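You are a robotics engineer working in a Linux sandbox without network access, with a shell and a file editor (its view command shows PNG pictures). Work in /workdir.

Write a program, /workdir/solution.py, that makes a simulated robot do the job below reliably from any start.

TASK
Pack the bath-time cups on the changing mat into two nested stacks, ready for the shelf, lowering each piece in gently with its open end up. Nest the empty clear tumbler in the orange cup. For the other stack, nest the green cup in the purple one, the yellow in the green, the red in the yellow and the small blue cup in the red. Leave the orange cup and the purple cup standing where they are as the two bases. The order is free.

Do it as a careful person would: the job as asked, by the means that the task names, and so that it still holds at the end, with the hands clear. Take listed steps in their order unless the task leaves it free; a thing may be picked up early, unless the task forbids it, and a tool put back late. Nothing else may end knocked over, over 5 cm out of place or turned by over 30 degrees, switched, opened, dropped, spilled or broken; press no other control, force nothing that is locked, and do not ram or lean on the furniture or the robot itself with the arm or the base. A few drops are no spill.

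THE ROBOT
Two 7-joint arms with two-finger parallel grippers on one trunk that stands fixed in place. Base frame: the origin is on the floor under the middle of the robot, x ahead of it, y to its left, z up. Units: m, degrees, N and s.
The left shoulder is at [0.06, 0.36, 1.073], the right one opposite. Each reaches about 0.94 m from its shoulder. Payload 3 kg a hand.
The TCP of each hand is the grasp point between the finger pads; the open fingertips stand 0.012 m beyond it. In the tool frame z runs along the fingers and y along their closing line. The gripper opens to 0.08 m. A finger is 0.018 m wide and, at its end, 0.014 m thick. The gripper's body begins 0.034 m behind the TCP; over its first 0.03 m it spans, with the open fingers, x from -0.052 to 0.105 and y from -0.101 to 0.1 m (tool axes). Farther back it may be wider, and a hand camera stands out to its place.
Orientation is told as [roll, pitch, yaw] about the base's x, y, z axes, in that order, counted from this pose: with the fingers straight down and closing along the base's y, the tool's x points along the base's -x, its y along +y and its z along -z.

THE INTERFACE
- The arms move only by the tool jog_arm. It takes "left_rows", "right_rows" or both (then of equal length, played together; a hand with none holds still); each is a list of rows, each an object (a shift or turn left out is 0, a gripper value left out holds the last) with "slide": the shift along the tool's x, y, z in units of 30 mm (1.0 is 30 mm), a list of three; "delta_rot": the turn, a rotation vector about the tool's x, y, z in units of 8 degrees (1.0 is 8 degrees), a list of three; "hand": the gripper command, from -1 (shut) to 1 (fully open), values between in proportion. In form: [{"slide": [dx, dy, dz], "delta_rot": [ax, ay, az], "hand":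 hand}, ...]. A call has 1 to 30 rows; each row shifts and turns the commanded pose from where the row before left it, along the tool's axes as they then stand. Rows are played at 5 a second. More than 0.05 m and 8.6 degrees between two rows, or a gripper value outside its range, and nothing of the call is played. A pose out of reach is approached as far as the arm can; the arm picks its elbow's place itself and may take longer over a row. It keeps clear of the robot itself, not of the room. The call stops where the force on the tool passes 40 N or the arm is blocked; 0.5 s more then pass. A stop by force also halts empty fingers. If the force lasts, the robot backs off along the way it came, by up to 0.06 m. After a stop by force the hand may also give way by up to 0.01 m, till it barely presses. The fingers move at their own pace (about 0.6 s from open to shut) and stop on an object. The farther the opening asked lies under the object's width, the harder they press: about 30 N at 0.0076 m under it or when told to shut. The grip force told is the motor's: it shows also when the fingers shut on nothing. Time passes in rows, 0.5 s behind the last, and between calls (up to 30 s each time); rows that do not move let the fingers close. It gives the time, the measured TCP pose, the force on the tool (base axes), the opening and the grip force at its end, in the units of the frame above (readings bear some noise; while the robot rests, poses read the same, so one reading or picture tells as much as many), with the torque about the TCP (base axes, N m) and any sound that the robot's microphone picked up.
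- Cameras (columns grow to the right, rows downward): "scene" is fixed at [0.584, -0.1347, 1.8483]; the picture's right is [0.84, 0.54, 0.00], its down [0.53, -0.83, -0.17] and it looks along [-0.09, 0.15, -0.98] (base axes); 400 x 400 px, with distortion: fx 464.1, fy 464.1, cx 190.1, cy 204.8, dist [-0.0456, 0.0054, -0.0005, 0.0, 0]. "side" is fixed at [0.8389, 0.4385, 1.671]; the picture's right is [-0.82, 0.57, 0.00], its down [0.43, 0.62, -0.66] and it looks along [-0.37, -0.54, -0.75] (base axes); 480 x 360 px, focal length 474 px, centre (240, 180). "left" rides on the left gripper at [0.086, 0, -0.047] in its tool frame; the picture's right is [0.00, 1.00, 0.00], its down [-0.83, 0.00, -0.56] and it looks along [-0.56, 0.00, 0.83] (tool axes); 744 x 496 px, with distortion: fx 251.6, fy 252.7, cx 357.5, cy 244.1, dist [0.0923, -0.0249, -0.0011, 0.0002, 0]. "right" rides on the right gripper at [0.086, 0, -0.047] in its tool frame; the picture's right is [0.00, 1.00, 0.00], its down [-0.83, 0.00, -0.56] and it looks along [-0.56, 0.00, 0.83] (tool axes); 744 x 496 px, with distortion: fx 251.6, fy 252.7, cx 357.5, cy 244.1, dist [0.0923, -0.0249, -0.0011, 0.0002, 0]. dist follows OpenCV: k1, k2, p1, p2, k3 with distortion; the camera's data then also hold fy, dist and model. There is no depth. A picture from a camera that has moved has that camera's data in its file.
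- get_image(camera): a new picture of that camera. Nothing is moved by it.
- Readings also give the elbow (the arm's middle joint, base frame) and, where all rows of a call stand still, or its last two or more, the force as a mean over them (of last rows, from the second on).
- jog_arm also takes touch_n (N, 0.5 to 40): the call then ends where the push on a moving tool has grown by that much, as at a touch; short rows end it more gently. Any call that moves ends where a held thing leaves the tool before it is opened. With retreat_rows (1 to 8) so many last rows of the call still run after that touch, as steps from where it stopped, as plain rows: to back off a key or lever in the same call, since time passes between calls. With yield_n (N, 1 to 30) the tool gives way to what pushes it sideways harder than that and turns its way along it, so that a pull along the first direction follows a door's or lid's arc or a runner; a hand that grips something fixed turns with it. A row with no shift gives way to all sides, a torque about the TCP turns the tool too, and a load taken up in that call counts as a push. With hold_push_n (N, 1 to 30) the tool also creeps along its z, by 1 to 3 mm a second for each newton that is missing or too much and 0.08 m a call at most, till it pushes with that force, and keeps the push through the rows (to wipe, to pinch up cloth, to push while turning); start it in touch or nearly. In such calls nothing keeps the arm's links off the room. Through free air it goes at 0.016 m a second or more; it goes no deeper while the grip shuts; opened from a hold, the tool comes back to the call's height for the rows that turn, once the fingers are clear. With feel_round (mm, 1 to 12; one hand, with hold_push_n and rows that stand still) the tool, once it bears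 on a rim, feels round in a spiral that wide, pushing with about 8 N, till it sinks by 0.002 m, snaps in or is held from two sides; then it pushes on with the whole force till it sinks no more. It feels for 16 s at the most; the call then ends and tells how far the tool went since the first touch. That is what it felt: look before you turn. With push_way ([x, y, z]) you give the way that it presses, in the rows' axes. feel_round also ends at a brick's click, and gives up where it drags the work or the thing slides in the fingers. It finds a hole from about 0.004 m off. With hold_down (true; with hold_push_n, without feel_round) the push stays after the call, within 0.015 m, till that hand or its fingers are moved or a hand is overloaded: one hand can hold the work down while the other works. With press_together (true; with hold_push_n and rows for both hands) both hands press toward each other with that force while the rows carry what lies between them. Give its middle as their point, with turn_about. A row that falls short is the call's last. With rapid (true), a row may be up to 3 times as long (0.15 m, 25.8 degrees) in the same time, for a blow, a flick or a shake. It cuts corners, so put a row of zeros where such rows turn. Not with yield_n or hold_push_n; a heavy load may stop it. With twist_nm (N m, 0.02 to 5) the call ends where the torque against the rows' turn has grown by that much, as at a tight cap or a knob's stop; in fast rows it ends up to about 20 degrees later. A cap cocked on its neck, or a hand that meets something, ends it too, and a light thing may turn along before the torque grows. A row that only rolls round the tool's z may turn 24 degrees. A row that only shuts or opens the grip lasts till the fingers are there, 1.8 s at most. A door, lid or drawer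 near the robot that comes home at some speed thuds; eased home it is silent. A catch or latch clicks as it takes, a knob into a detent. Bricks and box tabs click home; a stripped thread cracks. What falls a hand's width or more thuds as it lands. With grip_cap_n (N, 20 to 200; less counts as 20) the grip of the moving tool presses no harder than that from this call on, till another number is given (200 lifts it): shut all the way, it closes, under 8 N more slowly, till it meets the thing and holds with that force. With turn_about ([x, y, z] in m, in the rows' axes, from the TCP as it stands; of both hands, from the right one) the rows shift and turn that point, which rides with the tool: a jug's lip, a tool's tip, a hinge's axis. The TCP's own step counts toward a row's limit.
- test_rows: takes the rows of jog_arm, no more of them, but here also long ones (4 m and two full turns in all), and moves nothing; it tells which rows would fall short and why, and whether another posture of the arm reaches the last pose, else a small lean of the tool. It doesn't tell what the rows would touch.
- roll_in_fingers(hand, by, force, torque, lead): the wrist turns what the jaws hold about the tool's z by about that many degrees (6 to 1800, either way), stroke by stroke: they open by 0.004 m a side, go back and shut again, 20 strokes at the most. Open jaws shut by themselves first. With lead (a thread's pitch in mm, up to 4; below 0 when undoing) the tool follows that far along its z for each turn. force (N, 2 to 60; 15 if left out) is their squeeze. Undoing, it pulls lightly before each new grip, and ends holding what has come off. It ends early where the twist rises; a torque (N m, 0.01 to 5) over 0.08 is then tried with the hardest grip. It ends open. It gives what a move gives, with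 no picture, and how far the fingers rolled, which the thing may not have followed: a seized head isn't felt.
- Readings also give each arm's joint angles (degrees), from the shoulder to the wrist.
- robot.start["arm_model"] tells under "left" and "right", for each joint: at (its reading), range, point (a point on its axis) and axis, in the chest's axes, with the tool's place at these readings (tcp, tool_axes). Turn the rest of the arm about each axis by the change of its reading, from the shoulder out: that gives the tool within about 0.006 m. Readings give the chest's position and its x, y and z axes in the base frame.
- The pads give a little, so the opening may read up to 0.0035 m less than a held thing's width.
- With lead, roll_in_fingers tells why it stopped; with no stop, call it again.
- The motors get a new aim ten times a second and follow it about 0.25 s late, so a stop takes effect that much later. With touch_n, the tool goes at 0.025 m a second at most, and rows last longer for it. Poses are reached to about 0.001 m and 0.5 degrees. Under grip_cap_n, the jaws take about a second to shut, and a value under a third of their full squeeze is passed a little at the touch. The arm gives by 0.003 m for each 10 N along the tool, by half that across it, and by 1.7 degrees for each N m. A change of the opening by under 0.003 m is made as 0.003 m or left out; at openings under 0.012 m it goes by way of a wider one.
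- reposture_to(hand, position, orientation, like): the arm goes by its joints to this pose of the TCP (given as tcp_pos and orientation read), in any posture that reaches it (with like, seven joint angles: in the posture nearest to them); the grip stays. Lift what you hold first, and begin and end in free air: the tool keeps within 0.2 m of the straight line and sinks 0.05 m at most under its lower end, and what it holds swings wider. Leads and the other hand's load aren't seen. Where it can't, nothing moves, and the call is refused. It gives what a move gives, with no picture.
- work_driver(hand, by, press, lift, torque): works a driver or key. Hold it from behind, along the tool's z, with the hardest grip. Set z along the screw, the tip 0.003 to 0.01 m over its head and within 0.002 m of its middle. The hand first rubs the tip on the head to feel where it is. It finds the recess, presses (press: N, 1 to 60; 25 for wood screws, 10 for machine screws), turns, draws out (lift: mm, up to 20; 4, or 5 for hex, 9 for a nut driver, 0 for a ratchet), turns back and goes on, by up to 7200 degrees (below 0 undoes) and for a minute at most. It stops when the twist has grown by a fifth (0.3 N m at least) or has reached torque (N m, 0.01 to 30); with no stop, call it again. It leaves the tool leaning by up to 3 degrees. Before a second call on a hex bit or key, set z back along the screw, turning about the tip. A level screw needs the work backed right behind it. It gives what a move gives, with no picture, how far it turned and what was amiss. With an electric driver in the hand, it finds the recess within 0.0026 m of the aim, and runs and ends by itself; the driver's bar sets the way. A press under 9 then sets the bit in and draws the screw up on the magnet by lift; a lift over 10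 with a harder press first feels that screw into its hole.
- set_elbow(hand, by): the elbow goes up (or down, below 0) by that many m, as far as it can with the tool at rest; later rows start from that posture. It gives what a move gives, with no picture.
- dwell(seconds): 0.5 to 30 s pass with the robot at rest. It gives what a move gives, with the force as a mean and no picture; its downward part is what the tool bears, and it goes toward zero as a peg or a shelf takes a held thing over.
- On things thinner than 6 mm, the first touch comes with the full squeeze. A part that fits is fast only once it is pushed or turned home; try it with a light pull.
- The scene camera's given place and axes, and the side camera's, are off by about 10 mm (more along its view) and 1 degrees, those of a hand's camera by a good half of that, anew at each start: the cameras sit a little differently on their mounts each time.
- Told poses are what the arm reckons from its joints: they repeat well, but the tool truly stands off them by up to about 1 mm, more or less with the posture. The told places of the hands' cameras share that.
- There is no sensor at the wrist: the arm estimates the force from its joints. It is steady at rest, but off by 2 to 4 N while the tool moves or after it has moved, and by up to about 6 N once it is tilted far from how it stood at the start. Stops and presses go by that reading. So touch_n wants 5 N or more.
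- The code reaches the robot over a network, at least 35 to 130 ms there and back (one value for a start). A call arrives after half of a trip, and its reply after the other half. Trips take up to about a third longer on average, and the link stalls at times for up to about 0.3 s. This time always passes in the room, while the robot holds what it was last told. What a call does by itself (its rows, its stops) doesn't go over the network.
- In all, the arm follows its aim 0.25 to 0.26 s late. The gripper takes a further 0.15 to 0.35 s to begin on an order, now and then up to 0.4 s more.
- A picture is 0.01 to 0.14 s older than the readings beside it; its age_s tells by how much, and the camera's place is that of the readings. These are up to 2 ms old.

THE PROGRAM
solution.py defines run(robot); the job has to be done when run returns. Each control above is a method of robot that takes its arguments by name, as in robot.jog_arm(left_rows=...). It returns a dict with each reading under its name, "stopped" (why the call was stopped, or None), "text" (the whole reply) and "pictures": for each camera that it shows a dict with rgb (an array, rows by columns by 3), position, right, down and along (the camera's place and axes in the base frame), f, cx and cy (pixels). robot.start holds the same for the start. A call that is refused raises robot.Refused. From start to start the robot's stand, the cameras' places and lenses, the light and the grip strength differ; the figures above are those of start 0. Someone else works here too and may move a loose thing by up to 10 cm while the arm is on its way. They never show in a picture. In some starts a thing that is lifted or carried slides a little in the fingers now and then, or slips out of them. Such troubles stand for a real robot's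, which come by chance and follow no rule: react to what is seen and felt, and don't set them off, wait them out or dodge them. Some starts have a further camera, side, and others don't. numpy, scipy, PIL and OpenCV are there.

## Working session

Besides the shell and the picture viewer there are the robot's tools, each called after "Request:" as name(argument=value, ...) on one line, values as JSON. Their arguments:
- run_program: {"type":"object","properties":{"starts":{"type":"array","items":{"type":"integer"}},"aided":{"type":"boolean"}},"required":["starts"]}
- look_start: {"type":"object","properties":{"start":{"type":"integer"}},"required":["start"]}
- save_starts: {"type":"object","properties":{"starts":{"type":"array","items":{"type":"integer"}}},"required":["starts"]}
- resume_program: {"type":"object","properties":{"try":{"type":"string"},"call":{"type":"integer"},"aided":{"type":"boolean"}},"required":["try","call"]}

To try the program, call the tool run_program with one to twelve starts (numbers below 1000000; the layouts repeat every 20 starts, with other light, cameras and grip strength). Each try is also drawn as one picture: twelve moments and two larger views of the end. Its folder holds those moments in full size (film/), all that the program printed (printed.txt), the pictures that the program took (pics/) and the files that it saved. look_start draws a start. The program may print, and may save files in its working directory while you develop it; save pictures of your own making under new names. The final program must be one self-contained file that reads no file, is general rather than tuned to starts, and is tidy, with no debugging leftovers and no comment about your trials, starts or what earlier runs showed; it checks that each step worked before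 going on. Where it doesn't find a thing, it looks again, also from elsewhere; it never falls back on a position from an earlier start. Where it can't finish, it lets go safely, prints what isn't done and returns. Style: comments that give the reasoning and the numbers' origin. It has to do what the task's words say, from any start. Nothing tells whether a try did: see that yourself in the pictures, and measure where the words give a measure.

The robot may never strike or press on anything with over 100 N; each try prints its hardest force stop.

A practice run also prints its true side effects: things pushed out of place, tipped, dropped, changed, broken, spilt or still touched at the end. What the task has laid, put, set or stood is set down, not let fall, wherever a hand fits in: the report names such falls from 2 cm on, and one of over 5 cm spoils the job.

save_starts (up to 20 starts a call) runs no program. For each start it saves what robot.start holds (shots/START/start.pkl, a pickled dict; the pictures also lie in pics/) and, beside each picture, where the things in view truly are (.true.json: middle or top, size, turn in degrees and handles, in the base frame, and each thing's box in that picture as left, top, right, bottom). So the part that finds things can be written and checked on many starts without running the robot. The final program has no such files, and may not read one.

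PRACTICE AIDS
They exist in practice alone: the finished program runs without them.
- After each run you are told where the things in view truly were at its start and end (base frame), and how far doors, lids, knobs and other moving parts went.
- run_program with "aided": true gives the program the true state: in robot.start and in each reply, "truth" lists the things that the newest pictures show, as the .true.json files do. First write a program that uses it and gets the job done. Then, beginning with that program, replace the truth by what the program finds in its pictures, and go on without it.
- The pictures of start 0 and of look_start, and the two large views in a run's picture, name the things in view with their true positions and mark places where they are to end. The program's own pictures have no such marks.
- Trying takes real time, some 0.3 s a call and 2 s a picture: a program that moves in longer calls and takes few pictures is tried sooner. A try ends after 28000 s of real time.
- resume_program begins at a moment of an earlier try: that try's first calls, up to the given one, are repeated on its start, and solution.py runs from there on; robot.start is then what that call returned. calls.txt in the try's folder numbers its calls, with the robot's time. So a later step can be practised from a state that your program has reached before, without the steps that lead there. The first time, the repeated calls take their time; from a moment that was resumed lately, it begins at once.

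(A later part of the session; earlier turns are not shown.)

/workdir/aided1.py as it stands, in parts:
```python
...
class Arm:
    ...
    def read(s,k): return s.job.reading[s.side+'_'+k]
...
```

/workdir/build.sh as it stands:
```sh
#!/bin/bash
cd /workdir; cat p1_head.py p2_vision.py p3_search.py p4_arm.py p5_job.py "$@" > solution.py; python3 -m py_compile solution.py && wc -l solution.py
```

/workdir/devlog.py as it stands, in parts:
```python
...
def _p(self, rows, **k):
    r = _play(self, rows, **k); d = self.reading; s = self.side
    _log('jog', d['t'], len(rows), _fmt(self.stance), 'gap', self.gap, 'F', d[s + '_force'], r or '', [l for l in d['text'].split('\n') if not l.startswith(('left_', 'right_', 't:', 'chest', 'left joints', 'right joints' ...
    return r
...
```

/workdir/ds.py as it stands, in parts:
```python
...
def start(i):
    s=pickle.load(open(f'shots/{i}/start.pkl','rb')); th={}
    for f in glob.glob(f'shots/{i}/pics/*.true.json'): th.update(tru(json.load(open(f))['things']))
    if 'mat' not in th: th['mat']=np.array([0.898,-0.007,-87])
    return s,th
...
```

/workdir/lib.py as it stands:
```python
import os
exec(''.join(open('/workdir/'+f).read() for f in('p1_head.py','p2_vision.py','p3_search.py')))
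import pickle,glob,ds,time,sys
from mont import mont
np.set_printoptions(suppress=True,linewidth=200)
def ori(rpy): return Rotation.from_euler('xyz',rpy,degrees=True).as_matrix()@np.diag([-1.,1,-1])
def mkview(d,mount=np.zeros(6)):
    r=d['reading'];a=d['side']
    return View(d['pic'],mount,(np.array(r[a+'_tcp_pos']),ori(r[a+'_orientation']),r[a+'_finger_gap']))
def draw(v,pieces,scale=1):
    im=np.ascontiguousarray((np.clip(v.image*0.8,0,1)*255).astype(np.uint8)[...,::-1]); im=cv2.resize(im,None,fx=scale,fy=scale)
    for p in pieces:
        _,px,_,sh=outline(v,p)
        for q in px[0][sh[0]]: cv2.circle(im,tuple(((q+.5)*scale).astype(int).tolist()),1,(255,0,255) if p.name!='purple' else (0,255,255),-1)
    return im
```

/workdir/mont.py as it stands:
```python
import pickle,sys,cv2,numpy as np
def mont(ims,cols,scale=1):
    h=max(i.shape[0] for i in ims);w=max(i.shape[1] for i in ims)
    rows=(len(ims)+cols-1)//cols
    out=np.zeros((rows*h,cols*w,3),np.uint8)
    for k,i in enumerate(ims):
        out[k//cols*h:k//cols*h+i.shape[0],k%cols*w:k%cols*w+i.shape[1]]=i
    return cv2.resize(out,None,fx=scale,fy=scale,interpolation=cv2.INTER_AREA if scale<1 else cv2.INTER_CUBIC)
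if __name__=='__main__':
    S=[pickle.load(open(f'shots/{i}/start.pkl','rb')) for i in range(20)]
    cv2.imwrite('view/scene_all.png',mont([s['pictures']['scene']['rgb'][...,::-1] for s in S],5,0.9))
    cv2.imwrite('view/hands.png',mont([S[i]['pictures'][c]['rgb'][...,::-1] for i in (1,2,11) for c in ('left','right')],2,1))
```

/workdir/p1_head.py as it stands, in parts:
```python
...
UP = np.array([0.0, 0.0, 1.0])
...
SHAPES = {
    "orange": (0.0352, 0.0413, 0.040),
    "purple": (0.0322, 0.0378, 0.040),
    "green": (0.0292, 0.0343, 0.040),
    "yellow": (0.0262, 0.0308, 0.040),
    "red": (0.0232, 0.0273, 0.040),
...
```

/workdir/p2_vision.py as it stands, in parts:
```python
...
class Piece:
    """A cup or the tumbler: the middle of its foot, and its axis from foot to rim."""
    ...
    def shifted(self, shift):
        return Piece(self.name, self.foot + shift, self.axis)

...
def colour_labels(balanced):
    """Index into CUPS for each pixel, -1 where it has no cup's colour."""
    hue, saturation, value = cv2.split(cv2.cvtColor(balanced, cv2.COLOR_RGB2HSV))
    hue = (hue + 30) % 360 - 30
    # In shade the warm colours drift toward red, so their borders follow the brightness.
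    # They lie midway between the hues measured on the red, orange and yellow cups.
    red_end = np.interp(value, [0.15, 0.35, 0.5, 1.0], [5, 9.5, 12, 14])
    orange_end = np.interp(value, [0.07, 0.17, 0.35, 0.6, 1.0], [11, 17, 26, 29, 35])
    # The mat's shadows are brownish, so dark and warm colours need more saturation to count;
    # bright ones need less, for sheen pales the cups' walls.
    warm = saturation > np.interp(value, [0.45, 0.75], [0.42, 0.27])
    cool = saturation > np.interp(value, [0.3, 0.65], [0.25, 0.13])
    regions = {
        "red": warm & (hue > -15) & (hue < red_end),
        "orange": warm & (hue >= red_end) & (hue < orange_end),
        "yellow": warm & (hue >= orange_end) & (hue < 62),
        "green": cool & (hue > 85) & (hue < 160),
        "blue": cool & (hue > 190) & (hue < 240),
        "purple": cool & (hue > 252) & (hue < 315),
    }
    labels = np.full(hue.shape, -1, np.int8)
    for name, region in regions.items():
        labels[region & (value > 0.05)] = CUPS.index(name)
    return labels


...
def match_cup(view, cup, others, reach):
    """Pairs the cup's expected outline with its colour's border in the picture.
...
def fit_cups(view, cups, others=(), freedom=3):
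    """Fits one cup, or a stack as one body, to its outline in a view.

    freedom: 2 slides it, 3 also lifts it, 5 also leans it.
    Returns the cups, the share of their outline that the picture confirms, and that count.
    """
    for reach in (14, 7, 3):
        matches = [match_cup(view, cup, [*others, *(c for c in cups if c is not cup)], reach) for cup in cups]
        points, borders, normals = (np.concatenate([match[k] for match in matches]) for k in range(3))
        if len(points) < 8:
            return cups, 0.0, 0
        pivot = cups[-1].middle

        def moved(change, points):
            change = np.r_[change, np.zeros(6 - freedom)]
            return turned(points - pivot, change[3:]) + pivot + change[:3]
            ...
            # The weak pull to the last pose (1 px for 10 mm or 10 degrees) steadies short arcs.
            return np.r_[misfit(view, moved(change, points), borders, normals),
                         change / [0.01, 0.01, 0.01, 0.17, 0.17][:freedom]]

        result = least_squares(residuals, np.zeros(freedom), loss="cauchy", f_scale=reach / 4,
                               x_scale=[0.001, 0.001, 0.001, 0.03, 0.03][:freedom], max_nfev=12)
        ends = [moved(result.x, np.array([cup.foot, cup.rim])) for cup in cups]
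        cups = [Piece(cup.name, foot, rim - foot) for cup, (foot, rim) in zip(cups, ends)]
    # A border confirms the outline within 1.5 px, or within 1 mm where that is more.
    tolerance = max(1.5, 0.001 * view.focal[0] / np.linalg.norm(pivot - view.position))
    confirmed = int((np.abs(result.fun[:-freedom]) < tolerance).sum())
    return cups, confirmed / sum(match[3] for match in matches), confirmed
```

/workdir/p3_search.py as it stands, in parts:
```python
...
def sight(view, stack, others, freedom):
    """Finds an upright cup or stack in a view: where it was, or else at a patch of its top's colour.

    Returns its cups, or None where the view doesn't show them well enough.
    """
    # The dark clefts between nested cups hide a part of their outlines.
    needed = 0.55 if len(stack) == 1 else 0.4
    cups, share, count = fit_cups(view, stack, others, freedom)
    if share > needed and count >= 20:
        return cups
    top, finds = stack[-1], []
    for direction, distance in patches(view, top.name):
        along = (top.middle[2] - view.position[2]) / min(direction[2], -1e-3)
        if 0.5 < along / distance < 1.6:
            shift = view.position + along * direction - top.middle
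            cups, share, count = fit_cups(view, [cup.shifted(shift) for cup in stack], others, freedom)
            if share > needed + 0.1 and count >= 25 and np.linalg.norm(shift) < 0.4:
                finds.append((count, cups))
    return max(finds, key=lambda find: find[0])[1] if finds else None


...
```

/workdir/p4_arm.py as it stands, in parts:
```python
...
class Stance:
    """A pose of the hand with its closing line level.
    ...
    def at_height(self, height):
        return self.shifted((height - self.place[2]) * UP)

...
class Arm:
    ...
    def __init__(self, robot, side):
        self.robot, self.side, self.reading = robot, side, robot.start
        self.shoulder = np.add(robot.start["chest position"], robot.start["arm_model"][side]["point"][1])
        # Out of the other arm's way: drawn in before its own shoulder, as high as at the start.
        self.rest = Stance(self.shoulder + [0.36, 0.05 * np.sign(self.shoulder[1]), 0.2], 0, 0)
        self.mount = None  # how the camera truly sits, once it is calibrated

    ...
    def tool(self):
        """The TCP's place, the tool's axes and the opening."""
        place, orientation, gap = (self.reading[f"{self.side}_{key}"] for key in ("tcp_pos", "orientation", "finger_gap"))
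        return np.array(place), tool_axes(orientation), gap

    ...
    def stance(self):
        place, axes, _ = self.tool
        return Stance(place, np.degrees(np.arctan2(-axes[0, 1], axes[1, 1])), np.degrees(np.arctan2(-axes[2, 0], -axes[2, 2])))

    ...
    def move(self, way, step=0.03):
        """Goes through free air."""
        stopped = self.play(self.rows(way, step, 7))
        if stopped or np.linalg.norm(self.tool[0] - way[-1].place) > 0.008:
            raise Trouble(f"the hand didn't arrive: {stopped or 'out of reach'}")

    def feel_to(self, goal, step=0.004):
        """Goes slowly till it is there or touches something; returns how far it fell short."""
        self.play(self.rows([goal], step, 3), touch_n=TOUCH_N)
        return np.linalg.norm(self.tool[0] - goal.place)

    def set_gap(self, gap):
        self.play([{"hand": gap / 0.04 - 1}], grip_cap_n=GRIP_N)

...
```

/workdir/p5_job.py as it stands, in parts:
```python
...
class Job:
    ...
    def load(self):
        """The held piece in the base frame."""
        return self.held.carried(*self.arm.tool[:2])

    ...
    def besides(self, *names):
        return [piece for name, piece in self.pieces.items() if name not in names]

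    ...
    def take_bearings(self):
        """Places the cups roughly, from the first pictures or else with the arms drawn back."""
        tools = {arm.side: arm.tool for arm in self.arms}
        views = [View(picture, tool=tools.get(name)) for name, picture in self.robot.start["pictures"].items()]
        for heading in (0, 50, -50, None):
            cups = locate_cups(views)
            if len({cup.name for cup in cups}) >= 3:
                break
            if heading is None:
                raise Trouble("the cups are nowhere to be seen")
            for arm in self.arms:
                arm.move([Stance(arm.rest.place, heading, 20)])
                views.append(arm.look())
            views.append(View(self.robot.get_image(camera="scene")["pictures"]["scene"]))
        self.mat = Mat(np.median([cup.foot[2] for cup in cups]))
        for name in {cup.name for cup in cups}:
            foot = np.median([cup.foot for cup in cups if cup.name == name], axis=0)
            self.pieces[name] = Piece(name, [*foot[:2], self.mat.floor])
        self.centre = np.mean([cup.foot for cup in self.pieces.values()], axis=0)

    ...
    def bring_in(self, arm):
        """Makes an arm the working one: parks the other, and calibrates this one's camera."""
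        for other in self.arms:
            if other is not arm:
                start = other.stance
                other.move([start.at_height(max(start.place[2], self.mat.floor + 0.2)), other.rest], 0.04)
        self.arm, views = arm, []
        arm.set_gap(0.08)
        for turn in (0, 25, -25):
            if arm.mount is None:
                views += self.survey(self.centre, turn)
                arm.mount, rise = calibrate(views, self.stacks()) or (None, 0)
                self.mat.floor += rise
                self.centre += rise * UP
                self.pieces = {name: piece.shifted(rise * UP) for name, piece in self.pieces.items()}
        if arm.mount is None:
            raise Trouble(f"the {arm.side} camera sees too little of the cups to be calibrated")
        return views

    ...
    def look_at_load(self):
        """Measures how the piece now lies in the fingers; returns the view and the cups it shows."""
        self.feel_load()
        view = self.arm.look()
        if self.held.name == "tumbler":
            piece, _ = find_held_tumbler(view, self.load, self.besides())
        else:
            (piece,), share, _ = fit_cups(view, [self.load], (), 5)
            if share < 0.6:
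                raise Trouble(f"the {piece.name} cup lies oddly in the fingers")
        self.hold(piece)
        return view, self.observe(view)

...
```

Request:
run_program(starts=[0,1,11], aided=true)

```text
start 0: the program ran to its end; ended at 345 s after 302 calls; force stops 0; side effects: none; picture: runs/007_start0/film.png
truly, at the start (base frame, m): toothbrush glass middle [0.615, -0.148, 0.982], turned -45.0 degrees; stacking cup middle [0.742, 0.092, 0.949], turned -45.0 degrees; stacking cup middle [0.573, 0.064, 0.949], turned -45.0 degrees; stacking cup middle [0.658, 0.007, 0.949], turned -45.0 degrees; stacking cup middle [0.714, -0.078, 0.949], turned -45.0 degrees; stacking cup middle [0.509, -0.028, 0.949], turned -45.0 degrees; stacking cup middle [0.573, -0.078, 0.949], turned -45.0 degrees; changing mat middle [0.746, 0.1, 0.949], turned -42.0 degrees; wash corner light switch middle [0.664, -0.613, 1.12], turned to 7.0 degrees (shut -7.0, open 7.0)
truly, at the end (base frame, m): toothbrush glass middle [0.741, 0.092, 0.986], turned -45.0 degrees; stacking cup middle [0.742, 0.092, 0.949], turned -45.0 degrees; stacking cup middle [0.658, 0.008, 0.959], turned -26.0 degrees; stacking cup middle [0.658, 0.008, 0.949], turned -45.0 degrees; stacking cup middle [0.658, 0.008, 0.969], turned -47.0 degrees; stacking cup middle [0.578, 0.028, 0.949], turned -43.0 degrees; stacking cup middle [0.573, -0.078, 0.949], turned -45.0 degrees; changing mat middle [0.746, 0.1, 0.949], turned -42.0 degrees; wash corner light switch middle [0.664, -0.613, 1.12], turned to 7.0 degrees (shut -7.0, open 7.0); laundry light switch middle [0.69, -0.638, 1.12], turned to 7.0 degrees (shut -7.0, open 7.0)
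truly, parts that move: wash corner light switch turns from -7 (shut) to 7 (open) degrees: 7 at the start, 7 to 7 on the way, 7 at the end; baby powder flip cap turns from 0 (shut) to 150 (open) degrees: -0 at the start, -0 to -0 on the way, -0 at the end; washing machine start button slides from 0 (shut) to 2 (open) mm: -0 at the start, -0 to -0 on the way, -0 at the end; cold water stop valve handle turns from 0 (shut) to 90 (open) degrees: 90 at the start, 90 to 90 on the way, 90 at the end; baby lotion flip cap turns from 0 (shut) to 150 (open) degrees: -0 at the start, -0 to -0 on the way, -0 at the end; laundry light switch turns from -7 (shut) to 7 (open) degrees: 7 at the start, 7 to 7 on the way, 7 at the end
the green cup lies oddly in the fingers
the red cup lies oddly in the fingers
the red cup lies oddly in the fingers
the red cup lies oddly in the fingers
the red cup lies oddly in the fingers
the red cup lies oddly in the fingers
Not done: red in yellow, blue in red

start 1: the program ran to its end; ended at 346 s after 318 calls; force stops 0; side effects: none; picture: runs/007_start1/film.png
truly, at the start (base frame, m): toothbrush glass middle [0.28, -0.49, 0.982], turned -90.0 degrees; stacking cup middle [0.54, -0.41, 0.949], turned -90.0 degrees; stacking cup middle [0.4, -0.31, 0.949], turned -90.0 degrees; stacking cup middle [0.42, -0.41, 0.949], turned -90.0 degrees; stacking cup middle [0.4, -0.51, 0.949], turned -90.0 degrees; stacking cup middle [0.29, -0.33, 0.949], turned -90.0 degrees; stacking cup middle [0.3, -0.41, 0.949], turned -90.0 degrees; changing mat middle [0.548, -0.407, 0.949], turned -87.0 degrees; toothpaste dispenser tongue middle [0.892, -0.078, 1.206], slid to -0.0 (shut 0.0, open 0.016); toothpaste tube middle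 [0.905, -0.078, 1.333], turned -90.0 degrees; water heater stop valve handle middle [0.603, -0.776, 1.231], turned to 90.0 degrees (shut 0.0, open 90.0); basin tap lever middle [0.754, 0.258, 1.071], turned to -0.0 degrees (shut 0.0, open 22.0); face serum pump middle [0.881, 0.005, 1.083], slid to -0.0 (shut 0.0, open 0.014)
truly, at the end (base frame, m): toothbrush glass middle [0.543, -0.412, 0.986], turned -91.0 degrees; stacking cup middle [0.54, -0.41, 0.949], turned -90.0 degrees; stacking cup middle [0.416, -0.4, 0.959], turned -99.0 degrees; stacking cup middle [0.416, -0.4, 0.949], turned -90.0 degrees; stacking cup middle [0.4, -0.51, 0.949], turned -90.0 degrees; stacking cup middle [0.29, -0.33, 0.949], turned -90.0 degrees; stacking cup middle [0.3, -0.41, 0.949], turned -90.0 degrees; changing mat middle [0.548, -0.407, 0.949], turned -87.0 degrees; patterned hand towel middle [0.53, 0.65, 1.201], its own corners [[0.404, 0.651, 1.012], [0.661, 0.637, 1.016], [0.655, 0.644, 1.045], [0.405, 0.656, 1.049]], 5% lying open; lid middle [0.54, -0.782, 0.983], turned -90.0 degrees; baby powder flip cap middle [0.669, -0.7, 1.014], turned to -0.0 degrees (shut 0.0, open 150.0); barrier cream tub middle [0.54, -0.782, 0.94], turned -90.0 degrees; baby powder bottle middle [0.67, -0.7, 0.954], turned -90.0 degrees; cold water stop valve handle middle [0.651, -0.776, 1.023], turned to 90.0 degrees (shut 0.0, open 90.0); hand soap pump middle [0.758, 0.474, 1.063], slid to -0.0 (shut 0.0, open 0.014); lid middle [0.675, -0.77, 0.939], turned -60.0 degrees
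truly, parts that move: toothpaste dispenser tongue slides from 0 (shut) to 16 (open) mm: -0 at the start, -0 to -0 on the way, -0 at the end; water heater stop valve handle turns from 0 (shut) to 90 (open) degrees: 90 at the start, 90 to 90 on the way, 90 at the end; basin tap lever turns from 0 (shut) to 22 (open) degrees: -0 at the start, -0 to -0 on the way, -0 at the end; face serum pump slides from 0 (shut) to 14 (open) mm: -0 at the start, -0 to -0 on the way, -0 at the end; hand soap pump slides from 0 (shut) to 14 (open) mm: -0 at the start, -0 to -0 on the way, -0 at the end; basin tap heat collar turns from -45 (shut) to 45 (open) degrees: 0 at the start, 0 to 0 on the way, 0 at the end; baby powder flip cap turns from 0 (shut) to 150 (open) degrees: -0 at the start, -0 to -0 on the way, -0 at the end; cold water stop valve handle turns from 0 (shut) to 90 (open) degrees: 90 at the start, 90 to 90 on the way, 90 at the end
the green cup lies oddly in the fingers
the green cup lies oddly in the fingers
the green cup lies oddly in the fingers
the green cup lies oddly in the fingers
the yellow piece is not where it was
the yellow piece is not where it was
the yellow piece is not where it was
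the yellow piece is not where it was
the yellow piece is not where it was
Not done: yellow in green, red in yellow, blue in red

start 11: the program ran to its end; ended at 4 s after 1 calls; force stops 1, the hardest at 50 N; side effects: none; picture: runs/007_start11/film.png
truly, at the start (base frame, m): toothbrush glass middle [0.63, -0.09, 0.982], turned -90.0 degrees; stacking cup middle [0.89, -0.01, 0.949], turned -90.0 degrees; stacking cup middle [0.75, 0.09, 0.949], turned -90.0 degrees; stacking cup middle [0.77, -0.01, 0.949], turned -90.0 degrees; stacking cup middle [0.75, -0.11, 0.949], turned -90.0 degrees; stacking cup middle [0.64, 0.07, 0.949], turned -90.0 degrees; stacking cup middle [0.65, -0.01, 0.949], turned -90.0 degrees
truly, at the end (base frame, m): toothbrush glass middle [0.63, -0.09, 0.982], turned -90.0 degrees; stacking cup middle [0.89, -0.01, 0.949], turned -90.0 degrees; stacking cup middle [0.75, 0.09, 0.949], turned -90.0 degrees; stacking cup middle [0.77, -0.01, 0.949], turned -90.0 degrees; stacking cup middle [0.75, -0.11, 0.949], turned -90.0 degrees; stacking cup middle [0.64, 0.07, 0.949], turned -90.0 degrees; stacking cup middle [0.65, -0.01, 0.949], turned -90.0 degrees
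the hand didn't arrive: stopped in row 5 (right hand): the force on the tool passed its limit at 50 N (the readings are from after the stop); the commanded pose is now the measured one
Not done: tumbler in orange, green in purple, yellow in green, red in yellow, blue in red
```

```bash
cd /workdir && cat runs/007_start11/log.txt | cut -c1-420; cat runs/007_start11/calls.txt | cut -c1-300; python3 -c "
import pickle
s=pickle.load(open('shots/11/start.pkl','rb'))
for k in s:
    if k not in('pictures','arm_model','text'): print(k,s[k])"; sed -n 1,110p runs/007_start0/log.txt | cut -c1-200
```

```text
 take_bearings []
 handiest_arm []
   ->  (1.0s)
 bring_in [ ]
   jog 3.5 6 <S [0.4602, -0.3213, 1.244] h2 t-0> gap 0.08 F [3.7, 6.9, -1.8] stopped in row 5 (right hand): the force on the tool passed its limit at 50 N (the readings are from after the stop); the commanded pose is now the measured one ['stops so far: 1, the hardest at 50 N']
   !! Trouble("the hand didn't arrive: stopped in row 5 (right hand): the force on the tool passed its limit at 50 N (the readings are from after the stop); the commanded pose is now the measured one")
1 3.5 s jog_arm
stopped None
t 0.0
left_tcp_pos [0.5724, 0.2659, 1.2256]
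left_orientation [0.0, 0.1, 0.0]
left_force [0.0, 0.0, 0.0]
left_torque [0.0, 0.0, 0.0]
left_finger_gap 0.08
left_grip_force 0.0
left_joint angles [4.4, -7.2, 5.6, 104.1, 0.7, 83.2, 9.9]
left_elbow [0.1009, 0.3492, 1.3971]
right_tcp_pos [0.4937, -0.2679, 1.2243]
right_orientation [0.0, 0.0, 0.0]
right_force [0.0, 0.0, 0.0]
right_torque [0.0, 0.0, 0.0]
right_finger_gap 0.08
right_grip_force 0.1
right_joint angles [5.4, -21.0, 5.4, 118.1, 1.9, 82.9, 10.3]
right_elbow [0.0229, -0.3558, 1.3969]
chest position [0.0001, -0.0002, 1.0729]
chest axes [[1.0, -0.0002, 0.0], [0.0002, 1.0, 0.0], [0.0, 0.0, 1.0]]
 take_bearings []
 handiest_arm []
   ->  (3.0s)
 bring_in [ ]
   jog 5.5 6 <S [0.4197, -0.4098, 1.273] h0 t0> gap 0.08 F [-0.2, 0.7, 0.2]  
   jog 6.3 1 <S [0.602, 0.1657, 1.215] h-0 t0> gap 0.08 F [0.0, -0.4, 0.1]  
   survey [ [0.6297, 0.0027, 0.9265] 0]
     jog 9.8 14 <S [0.6248, 0.0354, 1.1121] h-82 t-10> gap 0.08 F [1.2, 1.7, -0.1]  
        TRUE tumbler foot [0.615, -0.148, 0.9295] tilt 0
        TRUE orange foot [0.742, 0.092, 0.929] tilt 0
        TRUE green foot [0.573, 0.064, 0.929] tilt 0
        TRUE purple foot [0.658, 0.007, 0.929] tilt 0
        TRUE yellow foot [0.714, -0.078, 0.929] tilt 0
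        TRUE red foot [0.509, -0.028, 0.929] tilt 0
        TRUE blue foot [0.573, -0.078, 0.929] tilt 0
     look 0
     jog 12.7 10 <S [0.5317, 0.0645, 1.1107] h-32 t10> gap 0.08 F [1.5, -1.4, 0.0]  
     look 1
     jog 16.0 12 <S [0.6143, -0.005, 1.1149] h28 t-15> gap 0.08 F [1.4, 0.1, 0.5]  
     look 2
     jog 18.8 10 <S [0.5723, 0.0414, 1.144] h-22 t-25> gap 0.08 F [0.8, -0.8, 0.4]  
     look 3
     -> [view view view view] (0.2s)
   calibrate 
     -> [[-0.0044, 0.0041, -0.0, -0.0077, 0.0132, -0.0071] 0.0028] (1.0s)
   -> [view view view view] (1.2s)
 find_tumbler 
   -> [<tumbler [0.6162, -0.1478, 0.9294] lean 0> 0.3573] (1.9s)
 see_to [ tumbler]
   hover [ tumbler]
     jog 25.5 9 <S [0.612, -0.1442, 1.0794] h-40 t5> gap 0.08 F [1.2, 0.5, -0.4]  
     jog 26.3 1 <S [0.612, -0.1442, 1.0794] h-40 t5> gap 0.08 F [1.1, 0.8, -0.3]  
     -> [<S [0.6162, -0.1478, 1.0144] h-40 t5> <S [0.7435, 0.0925, 1.0194] h-40 t5>] (0.6s)
   track [ tumbler]
     look 4
     find_tumbler 
       -> [<tumbler [0.6162, -0.1478, 0.9294] lean 0> 0.3071] (0.1s)
     find_tumbler 
       -> [<tumbler [0.6162, -0.1478, 0.9294] lean 0> 0.3071] (0.1s)
     -> [0.0, 0.0, 0.0] (0.3s)
   feel_to [ <S [0.6135, -0.1456, 1.0541] h-40 t5> 0.0050]
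     jog 28.5 6 <S [0.614, -0.1453, 1.0543] h-40 t5> gap 0.08 F [2.0, -0.7, 1.0]  
     -> 0.0006 (0.0s)
   track [ tumbler]
     look 5
     find_tumbler 
       -> [<tumbler [0.6152, -0.1473, 0.9294] lean 0> 0.2970] (0.1s)
     find_tumbler 
       -> [<tumbler [0.6152, -0.1473, 0.9294] lean 0> 0.2970] (0.1s)
     -> [-0.001, 0.0005, 0.0] (0.3s)
   feel_to [ <S [0.6152, -0.1473, 1.0144] h-40 t5> 0.0040]
     jog 31.7 11 <S [0.6146, -0.1482, 1.0147] h-40 t5> gap 0.08 F [1.9, -0.6, 1.4]  
     -> 0.0011 (0.0s)
   track [ tumbler]
     look 6
     find_tumbler 
       -> [<tumbler [0.6152, -0.1473, 0.9294] lean 0> 0.3200] (0.1s)
     find_tumbler 
       -> [<tumbler [0.6152, -0.1473, 0.9294] lean 0> 0.3200] (0.1s)
     -> [0.0, 0.0, 0.0] (0.3s)
   take [ tumbler]
     jog 33.7 1 <S [0.6147, -0.1481, 1.0148] h-40 t5> gap 0.0608 F [1.9, -0.4, 1.1]  
     hold [ <tumbler [0.6152, -0.1473, 0.9294] lean 0>]
     jog 34.9 3 <S [0.615, -0.1484, 1.0393] h-40 t5> gap 0.0608 F [0.4, 1.0, 0.1]  
     look_at_load []
          TRUE tumbler foot [0.615, -0.149, 0.9535] tilt 1
       look 7
       find_held_tumbler 
         -> [<tumbler [0.6155, -0.1486, 0.9539] lean 1> 0.3479] (0.3s)
       hold [ <tumbler [0.6155, -0.1486, 0.9539] lean 1>]
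       -> [view [yellow blue purple]] (0.4s)
   lower_in [ tumbler -40]
     jog 39.5 17 <S [0.7438, 0.0928, 1.0744] h-40 t5> gap 0.0608 F [0.5, -0.3, 0.7]  
     look_at_load []
          TRUE tumbler foot [0.744, 0.092, 0.9885] tilt 0
       look 8
       find_held_tumbler 
         -> [<tumbler [0.7457, 0.0924, 0.9891] lean 0> 0.2656] (0.3s)
       hold [ <tumbler [0.7457, 0.0924, 0.9891] lean 0>]
       -> [view [yellow orange purple]] (0.4s)
     jog 41.1 2 <S [0.7417, 0.0931, 1.0669] h-40 t5> gap 0.0608 F [0.6, 1.1, 0.5]  
     feel_to [ <S [0.7421, 0.0934, 1.0196] h-40 t5> 0.0030]
       jog 44.9 16 <S [0.7413, 0.0934, 1.0196] h-40 t5> gap 0.0608 F [1.2, -1.0, 0.0]  
       -> 0.0008 (0.0s)
     look_at_load []
          TRUE tumbler foot [0.741, 0.092, 0.9335] tilt 1
       look 9
       find_held_tumbler 
         -> [<tumbler [0.7426, 0.0926, 0.9343] lean 1> 0.2460] (0.3s)
       hold [ <tumbler [0.7426, 0.0926, 0.9343] lean 1>]
       -> [view [yellow orange]] (0.5s)
   let_go []
     jog 46.6 1 <S [0.7413, 0.0934, 1.0199] h-40 t5> gap 0.0787 F [1.3, -0.9, 0.6]  
     jog 48.2 5 <S [0.7377, 0.096, 1.0704] h-40 t5> gap 0.0787 F [0.0, -0.1, 0.2]  
     -> <tumbler [0.7426, 0.0926, 0.9343] lean 1> (0.0s)
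   look 10
   find_in_outer [ tumbler [view]]
     find_tumbler 
       -> [<tumbler [0.74, 0.0933, 0.9344] lean 0> 0.2919] (0.1s)
     -> True (0.1s)
 see_to [ green]
   hover [ green]
     jog 51.8 9 <S [0.5846, 0.0629, 1.0308] h-10 t-10> gap 0.0787 F [2.3, -1.7, 0.0]  
     jog 52.6 1 <S [0.5847, 0.0628, 1.031] h-10 t-10> gap 0.0787 F [2.4, -1.8, 0.2]  
     -> [<S [0.5739, 0.0644, 0.9674] h-10 t-10> <S [0.6589, 0.0079, 0.9774] h10 t-10>] (0.7s)
   track [ green]
     look 11
     -> [-0.0003, -0.0001, 0.0] (0.1s)
   feel_to [ <S [0.5775, 0.0637, 0.9897] h-10 t-10> 0.0050]
     jog 55.3 9 <S [0.5778, 0.0639, 0.9891] h-10 t-10> gap 0.0787 F [0.7, -0.3, 0.6]  
```

View /workdir/runs/007_start11/film.png

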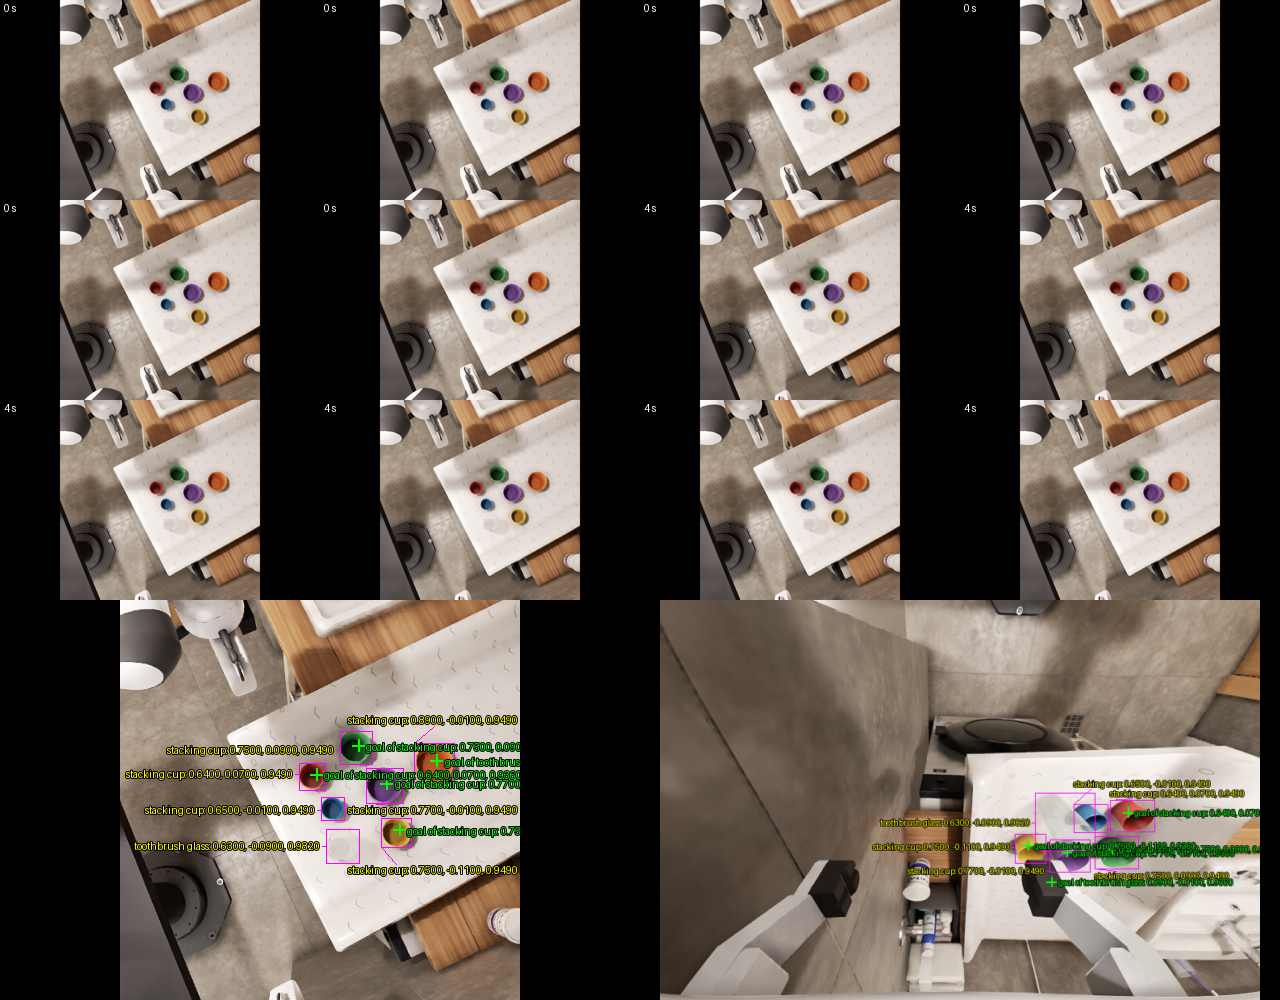

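```bash
cd /workdir && grep -n -B12 "lies oddly" runs/007_start0/log.txt | cut -c1-170 | sed -n 1,14p;  grep -n -B7 "lies oddly" runs/007_start1/log.txt | cut -c1-170 | sed -n 1,9p; grep -B8 "is not where" runs/007_start1/log.txt | cut -c1-170 | head -10; for s in 0 1; do grep -B3 -E "lies oddly|is not where" runs/007_start$s/log.txt | grep -o "look [0-9]*" | uniq | tr '\n' ' '; echo; done
```

```text
132-     look_at_load []
133-          TRUE green foot [0.657, 0.006, 0.989] tilt 0
134-       look 15
135-       hold [ <green [0.6573, 0.0062, 0.9889] lean 0>]
136-       -> [view [yellow blue purple]] (0.1s)
137-     jog 64.2 2 <S [0.6593, 0.0077, 1.02] h10 t-10> gap 0.0646 F [1.5, -1.0, -0.4]  
138-     feel_to [ <S [0.6592, 0.0078, 0.9842] h10 t-10> 0.0030]
139-       jog 67.2 12 <S [0.6597, 0.0079, 0.9849] h10 t-10> gap 0.0646 F [1.2, -1.0, 0.4]  
140-       -> 0.0008 (0.0s)
141-     look_at_load []
142-          TRUE green foot [0.66, 0.008, 0.946] tilt 0
143-       look 16
144:       !! Trouble('the green cup lies oddly in the fingers')
145:     !! Trouble('the green cup lies oddly in the fingers')
149-     jog 68.9 2 <S [0.4208, -0.4088, 1.0168] h50 t0> gap 0.0654 F [0.9, -2.3, 2.3]  
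150-     feel_to [ <S [0.4205, -0.4091, 0.9814] h50 t0> 0.0030]
151-       jog 71.8 12 <S [0.421, -0.409, 0.9822] h50 t0> gap 0.0654 F [0.7, -2.3, 0.1]  
152-       -> 0.0009 (0.0s)
153-     look_at_load []
154-          TRUE green foot [0.421, -0.409, 0.946] tilt 0
155-       look 17
156:       !! Trouble('the green cup lies oddly in the fingers')
157:     !! Trouble('the green cup lies oddly in the fingers')
   track [ yellow]
     look 60
     -> [-0.0007, 0.0006, 0.0] (0.1s)
   feel_to [ <S [0.3999, -0.5092, 0.9659] h-30 t0> 0.0040]
     jog 249.7 6 <S [0.3995, -0.5092, 0.9661] h-30 t-0> gap 0.0797 F [-1.1, -0.3, 1.3]  
     -> 0.0004 (0.0s)
   track [ yellow]
     look 61
     !! Trouble('the yellow piece is not where it was')
--
look 16 look 42 look 52 look 62 look 72 look 82 
look 17 look 27 look 37 look 47 look 61 look 68 look 75 look 82 look 89 
```

```bash
cd /workdir && sed -i "s/'gap', self.gap, 'F'/'gap', self.gap, d[s + '_grip_force'], 'E', d[s + '_elbow'], 'F'/" devlog.py && python3 - <<'E'
from lib import *
L=pickle.load(open('runs/007_start1/data.pkl','rb')); ims=[]
for k in(60,61):
    d=L[k]; v=mkview(d,d['mount']); c=Piece('yellow',[0.3999,-0.5092,0.9279])
    for fr in(2,3):
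        (f,),sh,cnt=fit_cups(v,[c],(),fr); print(k,fr,f.foot,sh,cnt)
    im=draw(v,[c],2); pts,b,nr,_=match_cup(v,c,[],7)
    for q in b: cv2.circle(im,tuple(((q+.5)*2).astype(int).tolist()),2,(0,255,0),1)
    ims.append(im[250:850,400:1100])
    pal=np.array([[0,128,255],[160,0,128],[0,160,0],[0,230,230],[0,0,220],[220,100,0],[255,255,255]],np.uint8)
    ims.append(cv2.resize(pal[v.labels],None,fx=2,fy=2)[250:850,400:1100])
cv2.imwrite('view/a.png',mont(ims,2,1))
E
```

```text
60 2 [ 0.39987797 -0.50923547  0.9279    ] 0.5789473684210527 33
60 3 [ 0.39931971 -0.50910781  0.9293808 ] 0.8596491228070176 49
61 2 [ 0.39962627 -0.5092344   0.9279    ] 0.4 22
61 3 [ 0.39928737 -0.50904199  0.9293392 ] 0.7222222222222222 39
```

View /workdir/view/a.png

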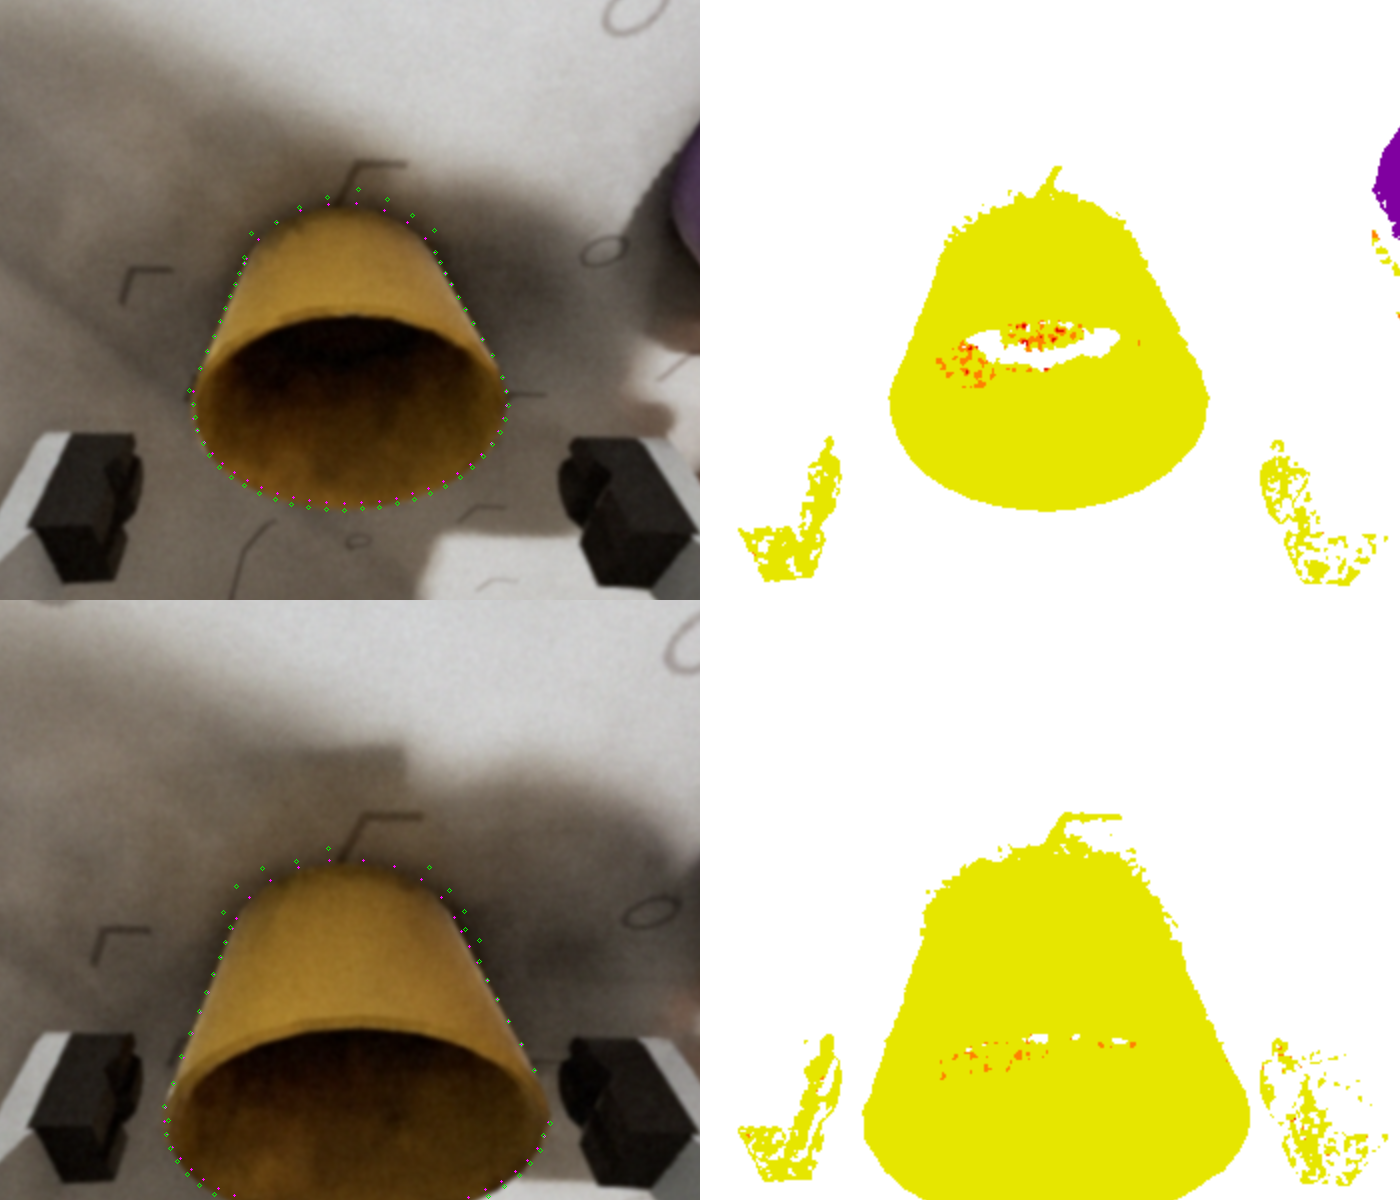

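```bash
cd /workdir && python3 - <<'E'
s=open('p2_vision.py').read()
s=s.replace("warm = saturation > np.interp(value, [0.45, 0.75], [0.42, 0.27])","warm = saturation > np.interp(value, [0.2, 0.45, 0.75], [0.55, 0.42, 0.27])")
s=s.replace('''    for reach in (14, 7, 3):
        matches''','''    # A border confirms the outline within 1.5 px, or within 2 mm where that is more.
    tolerance = np.clip(0.002 * view.focal[0] / np.linalg.norm(cups[-1].middle - view.position), 1.5, 6)
    for reach in (14, 7, max(3, round(tolerance))):
        matches''')
s=s.replace('''    # A border confirms the outline within 1.5 px, or within 1 mm where that is more.
    tolerance = max(1.5, 0.001 * view.focal[0] / np.linalg.norm(pivot - view.position))
''','')
open('p2_vision.py','w').write(s)
s=open('p5_job.py').read()
s=s.replace("fit_cups(view, [self.load], (), 5)","fit_cups(view, [self.load], self.besides(), 5)")
s=s.replace('''                start = other.stance
                other.move([start.at_height(max(start.place[2], self.mat.floor + 0.2)), other.rest], 0.04)
''','''                other.draw_in()
''')
s=s.replace('''                arm.move([Stance(arm.rest.place, heading, 20)])
''','''                arm.draw_in()
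                arm.feel_to(Stance(arm.tool[0], heading, 20))
''')
open('p5_job.py','w').write(s)
s=open('p4_arm.py').read()
s=s.replace('''        # Out of the other arm's way: drawn in before its own shoulder, as high as at the start.
        self.rest = Stance(self.shoulder + [0.36, 0.05 * np.sign(self.shoulder[1]), 0.2], 0, 0)
''','''        self.home = self.stance
''')
s=s.replace('''    def set_gap(''','''    def draw_in(self):
        """Gets out of the other arm's way: back to where it began, and straight on toward the trunk.

        A wall may stand close beside the robot, so the hand goes no farther out, and feels its way.
        """
        if self.tool[0][0] > self.shoulder[0] + 0.31:
            self.feel_to(self.home, 0.005)
        self.feel_to(self.home.shifted([min(self.shoulder[0] + 0.3 - self.home.place[0], 0), 0, 0]), 0.005)

    def set_gap(''')
open('p4_arm.py','w').write(s)
E
python3 t_track.py; for i in $(seq 0 19); do python3 -c "
import pickle
s=pickle.load(open('shots/$i/start.pkl','rb')); print($i,s['left_tcp_pos'],s['right_tcp_pos'],end=' | ')"; done; ./build.sh devlog.py
```

```text
after stack   49 46 xy [0.9 1.8 2.2] z [0. 0. 0.] lean [0. 0. 0.] share [0.6  0.8  0.88] cnt [26. 37. 72.] 006_start3/ after tumbler
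after stack3  49 46 xy [1.2 2.  2.6] z [1.  3.3 5.8] lean [0. 0. 0.] share [0.72 0.81 0.88] cnt [26. 37. 71.] 006_start4/ after red
after3        38 38 xy [1.8 2.4 3. ] z [1.3 3.  6. ] lean [0. 0. 0.] share [0.94 0.97 1.  ] cnt [34. 34. 36.] 006_start4/ after red
after5        38 38 xy [1.1 1.8 2.3] z [0.9 2.4 4.9] lean [2.4 3.7 4.1] share [0.94 0.97 1.  ] cnt [32. 34. 36.] 006_start4/ after blue
around        39 39 xy [0.8 1.6 1.9] z [0. 0. 0.] lean [0. 0. 0.] share [0.84 0.95 1.  ] cnt [18. 45. 55.] 006_start3/ around green
around3       39 39 xy [0.9 1.3 1.7] z [0.6 1.1 1.5] lean [0. 0. 0.] share [0.84 0.96 1.  ] cnt [17. 45. 55.] 006_start4/ around yellow
held3         76 76 xy [1.  1.6 1.9] z [0.6 1.1 1.4] lean [0. 0. 0.] share [0.9  0.98 1.  ] cnt [37. 38. 39.] 005_start11 over blue
held5         76 76 xy [0.9 1.4 1.9] z [0.4 0.9 1.5] lean [1.4 2.1 3.8] share [0.9  0.98 1.  ] cnt [36. 38. 39.] 006_start4/ over red
hover         48 48 xy [ 0.9  1.6 13.8] z [0. 0. 0.] lean [0. 0. 0.] share [0.92 0.97 1.  ] cnt [48. 56. 58.] 006_start4/ hover yellow
hover3        48 48 xy [ 1.   1.6 14.6] z [0.4 1.2 2.3] lean [0. 0. 0.] share [0.92 0.98 1.  ] cnt [48. 56. 58.] 006_start4/ hover yellow
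lifted stack  50 42 xy [1.2 3.1 4.8] z [0. 0. 0.] lean [0. 0. 0.] share [0.61 0.75 0.92] cnt [ 8. 10. 27.] 006_start7/ lifted tumbler
lifted stack3 50 42 xy [2.  3.4 7.5] z [1.1 2.3 6.5] lean [0. 0. 0.] share [0.7  0.75 0.93] cnt [ 8. 10. 28.] 006_start14 lifted blue
over stack    49 49 xy [1.  1.9 2.7] z [0. 0. 0.] lean [0. 0. 0.] share [0.71 0.79 0.9 ] cnt [12. 30. 42.] 006_start1/ over yellow
over stack3   49 49 xy [1.1 2.  2.7] z [1.  1.8 3.7] lean [0. 0. 0.] share [0.7  0.79 0.9 ] cnt [12. 30. 40.] 006_start1/ over yellow
rel           49 49 xy [1.  1.9 2.4] z [0. 0. 0.] lean [0. 0. 0.] share [0.74 0.79 0.9 ] cnt [12. 30. 41.] 004_start0/ over tumbler
0 [0.602, 0.1658, 1.2149] [0.5368, -0.275, 1.2003] | 1 [0.4851, -0.0086, 1.2905] [0.3626, -0.4192, 1.2418] | 2 [0.5601, 0.2122, 1.2144] [0.4559, -0.1665, 1.2844] | 3 [0.6016, 0.2492, 1.2053] [0.5526, -0.2042, 1.2657] | 4 [0.4028, -0.078, 1.2394] [0.3029, -0.4173, 1.2091] | 5 [0.4751, 0.1972, 1.2288] [0.5094, -0.1714, 1.1967] | 6 [0.5434, 0.2198, 1.2344] [0.5193, -0.2255, 1.1955] | 7 [0.5127, -0.0673, 1.2112] [0.3571, -0.5236, 1.1943] | 8 [0.5589, 0.2926, 1.1891] [0.5104, -0.2069, 1.2522] | 9 [0.4663, 0.1315, 1.2694] [0.5856, -0.2371, 1.2231] | 10 [0.4828, -0.0527, 1.2132] [0.3249, -0.4198, 1.2512] | 11 [0.5724, 0.2659, 1.2256] [0.4937, -0.2679, 1.2243] | 12 [0.4784, 0.204, 1.2418] [0.4589, -0.2465, 1.2354] | 13 [0.4828, -0.0418, 1.2906] [0.314, -0.408, 1.282] | 14 [0.4993, 0.2462, 1.2215] [0.5615, -0.2372, 1.1917] | 15 [0.574, 0.2788, 1.2578] [0.5446, -0.3046, 1.1995] | 16 [0.4832, -0.042, 1.2165] [0.3309, -0.4497, 1.1821] | 17 [0.5834, 0.1863, 1.25] [0.5344, -0.2304, 1.1865] | 18 [0.4825, 0.2386, 1.2212] [0.6143, -0.3122, 1.2041] | 19 [0.5813, 0.275, 1.2548] [0.4893, -0.1897, 1.2465] | 1215 solution.py
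```

```bash
cd /workdir && python3 - <<'E'
s=open('p4_arm.py').read()
i=s.index('    def draw_in('); j=s.index('    def set_gap(')
s=s[:i]+'''    def draw_in(self):
        """Gets out of the other arm's way: rises to its first height and goes back before its shoulder.

        A wall may stand close beside the robot, so the hand keeps within the shoulders' span
        (or where it began) and feels its way.
        """
        x, y, z = self.first_place
        outward = np.sign(self.shoulder[1])
        rest = [min(x, self.shoulder[0] + 0.3), outward * max(outward * y, abs(self.shoulder[1]) - 0.11), z]
        self.feel_to(self.stance.at_height(z), 0.005)
        self.feel_to(Stance(rest, 0, 0), 0.005)

'''+s[j:]
s=s.replace("        self.home = self.stance\n","        self.first_place = self.tool[0]\n")
open('p4_arm.py','w').write(s)
s=open('p3_search.py').read()
s=s.replace("needed = 0.55 if len(stack) == 1 else 0.4","needed = 0.65 if len(stack) == 1 else 0.5")
open('p3_search.py','w').write(s)
from lib import *
cal=pickle.load(open('cal.pkl','rb')); ims=[]
for fn in sorted(cal):
    L=pickle.load(open(fn,'rb')); th={}; m,z=cal[fn]
    for d in L:
        th.update(ds.tru(d['truth']))
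        if d['tag'].startswith('around') and 'tumb' not in d['tag']:
            n=d['tag'].split()[1]; v=mkview(d,m); P={k:Piece(k,th[k]+UP*(z-0.929)) for k in SHAPES}
            c,sh,cnt=fit_cups(v,[P[n]],[p for q,p in P.items() if q!=n],2)
            if cnt<35: print(fn,d['tag'],sh,cnt,fit_cups(v,[P[n]],[p for q,p in P.items() if q not in(n,'tumbler')],2)[1:]); ims.append(draw(v,c))
cv2.imwrite('view/a.png',mont(ims[:4],2,0.8))
E
./build.sh devlog.py
```

```text
runs/005_start11/data.pkl around red 0.9473684210526315 18 (np.float64(0.9473684210526315), 18)
1218 solution.py
```

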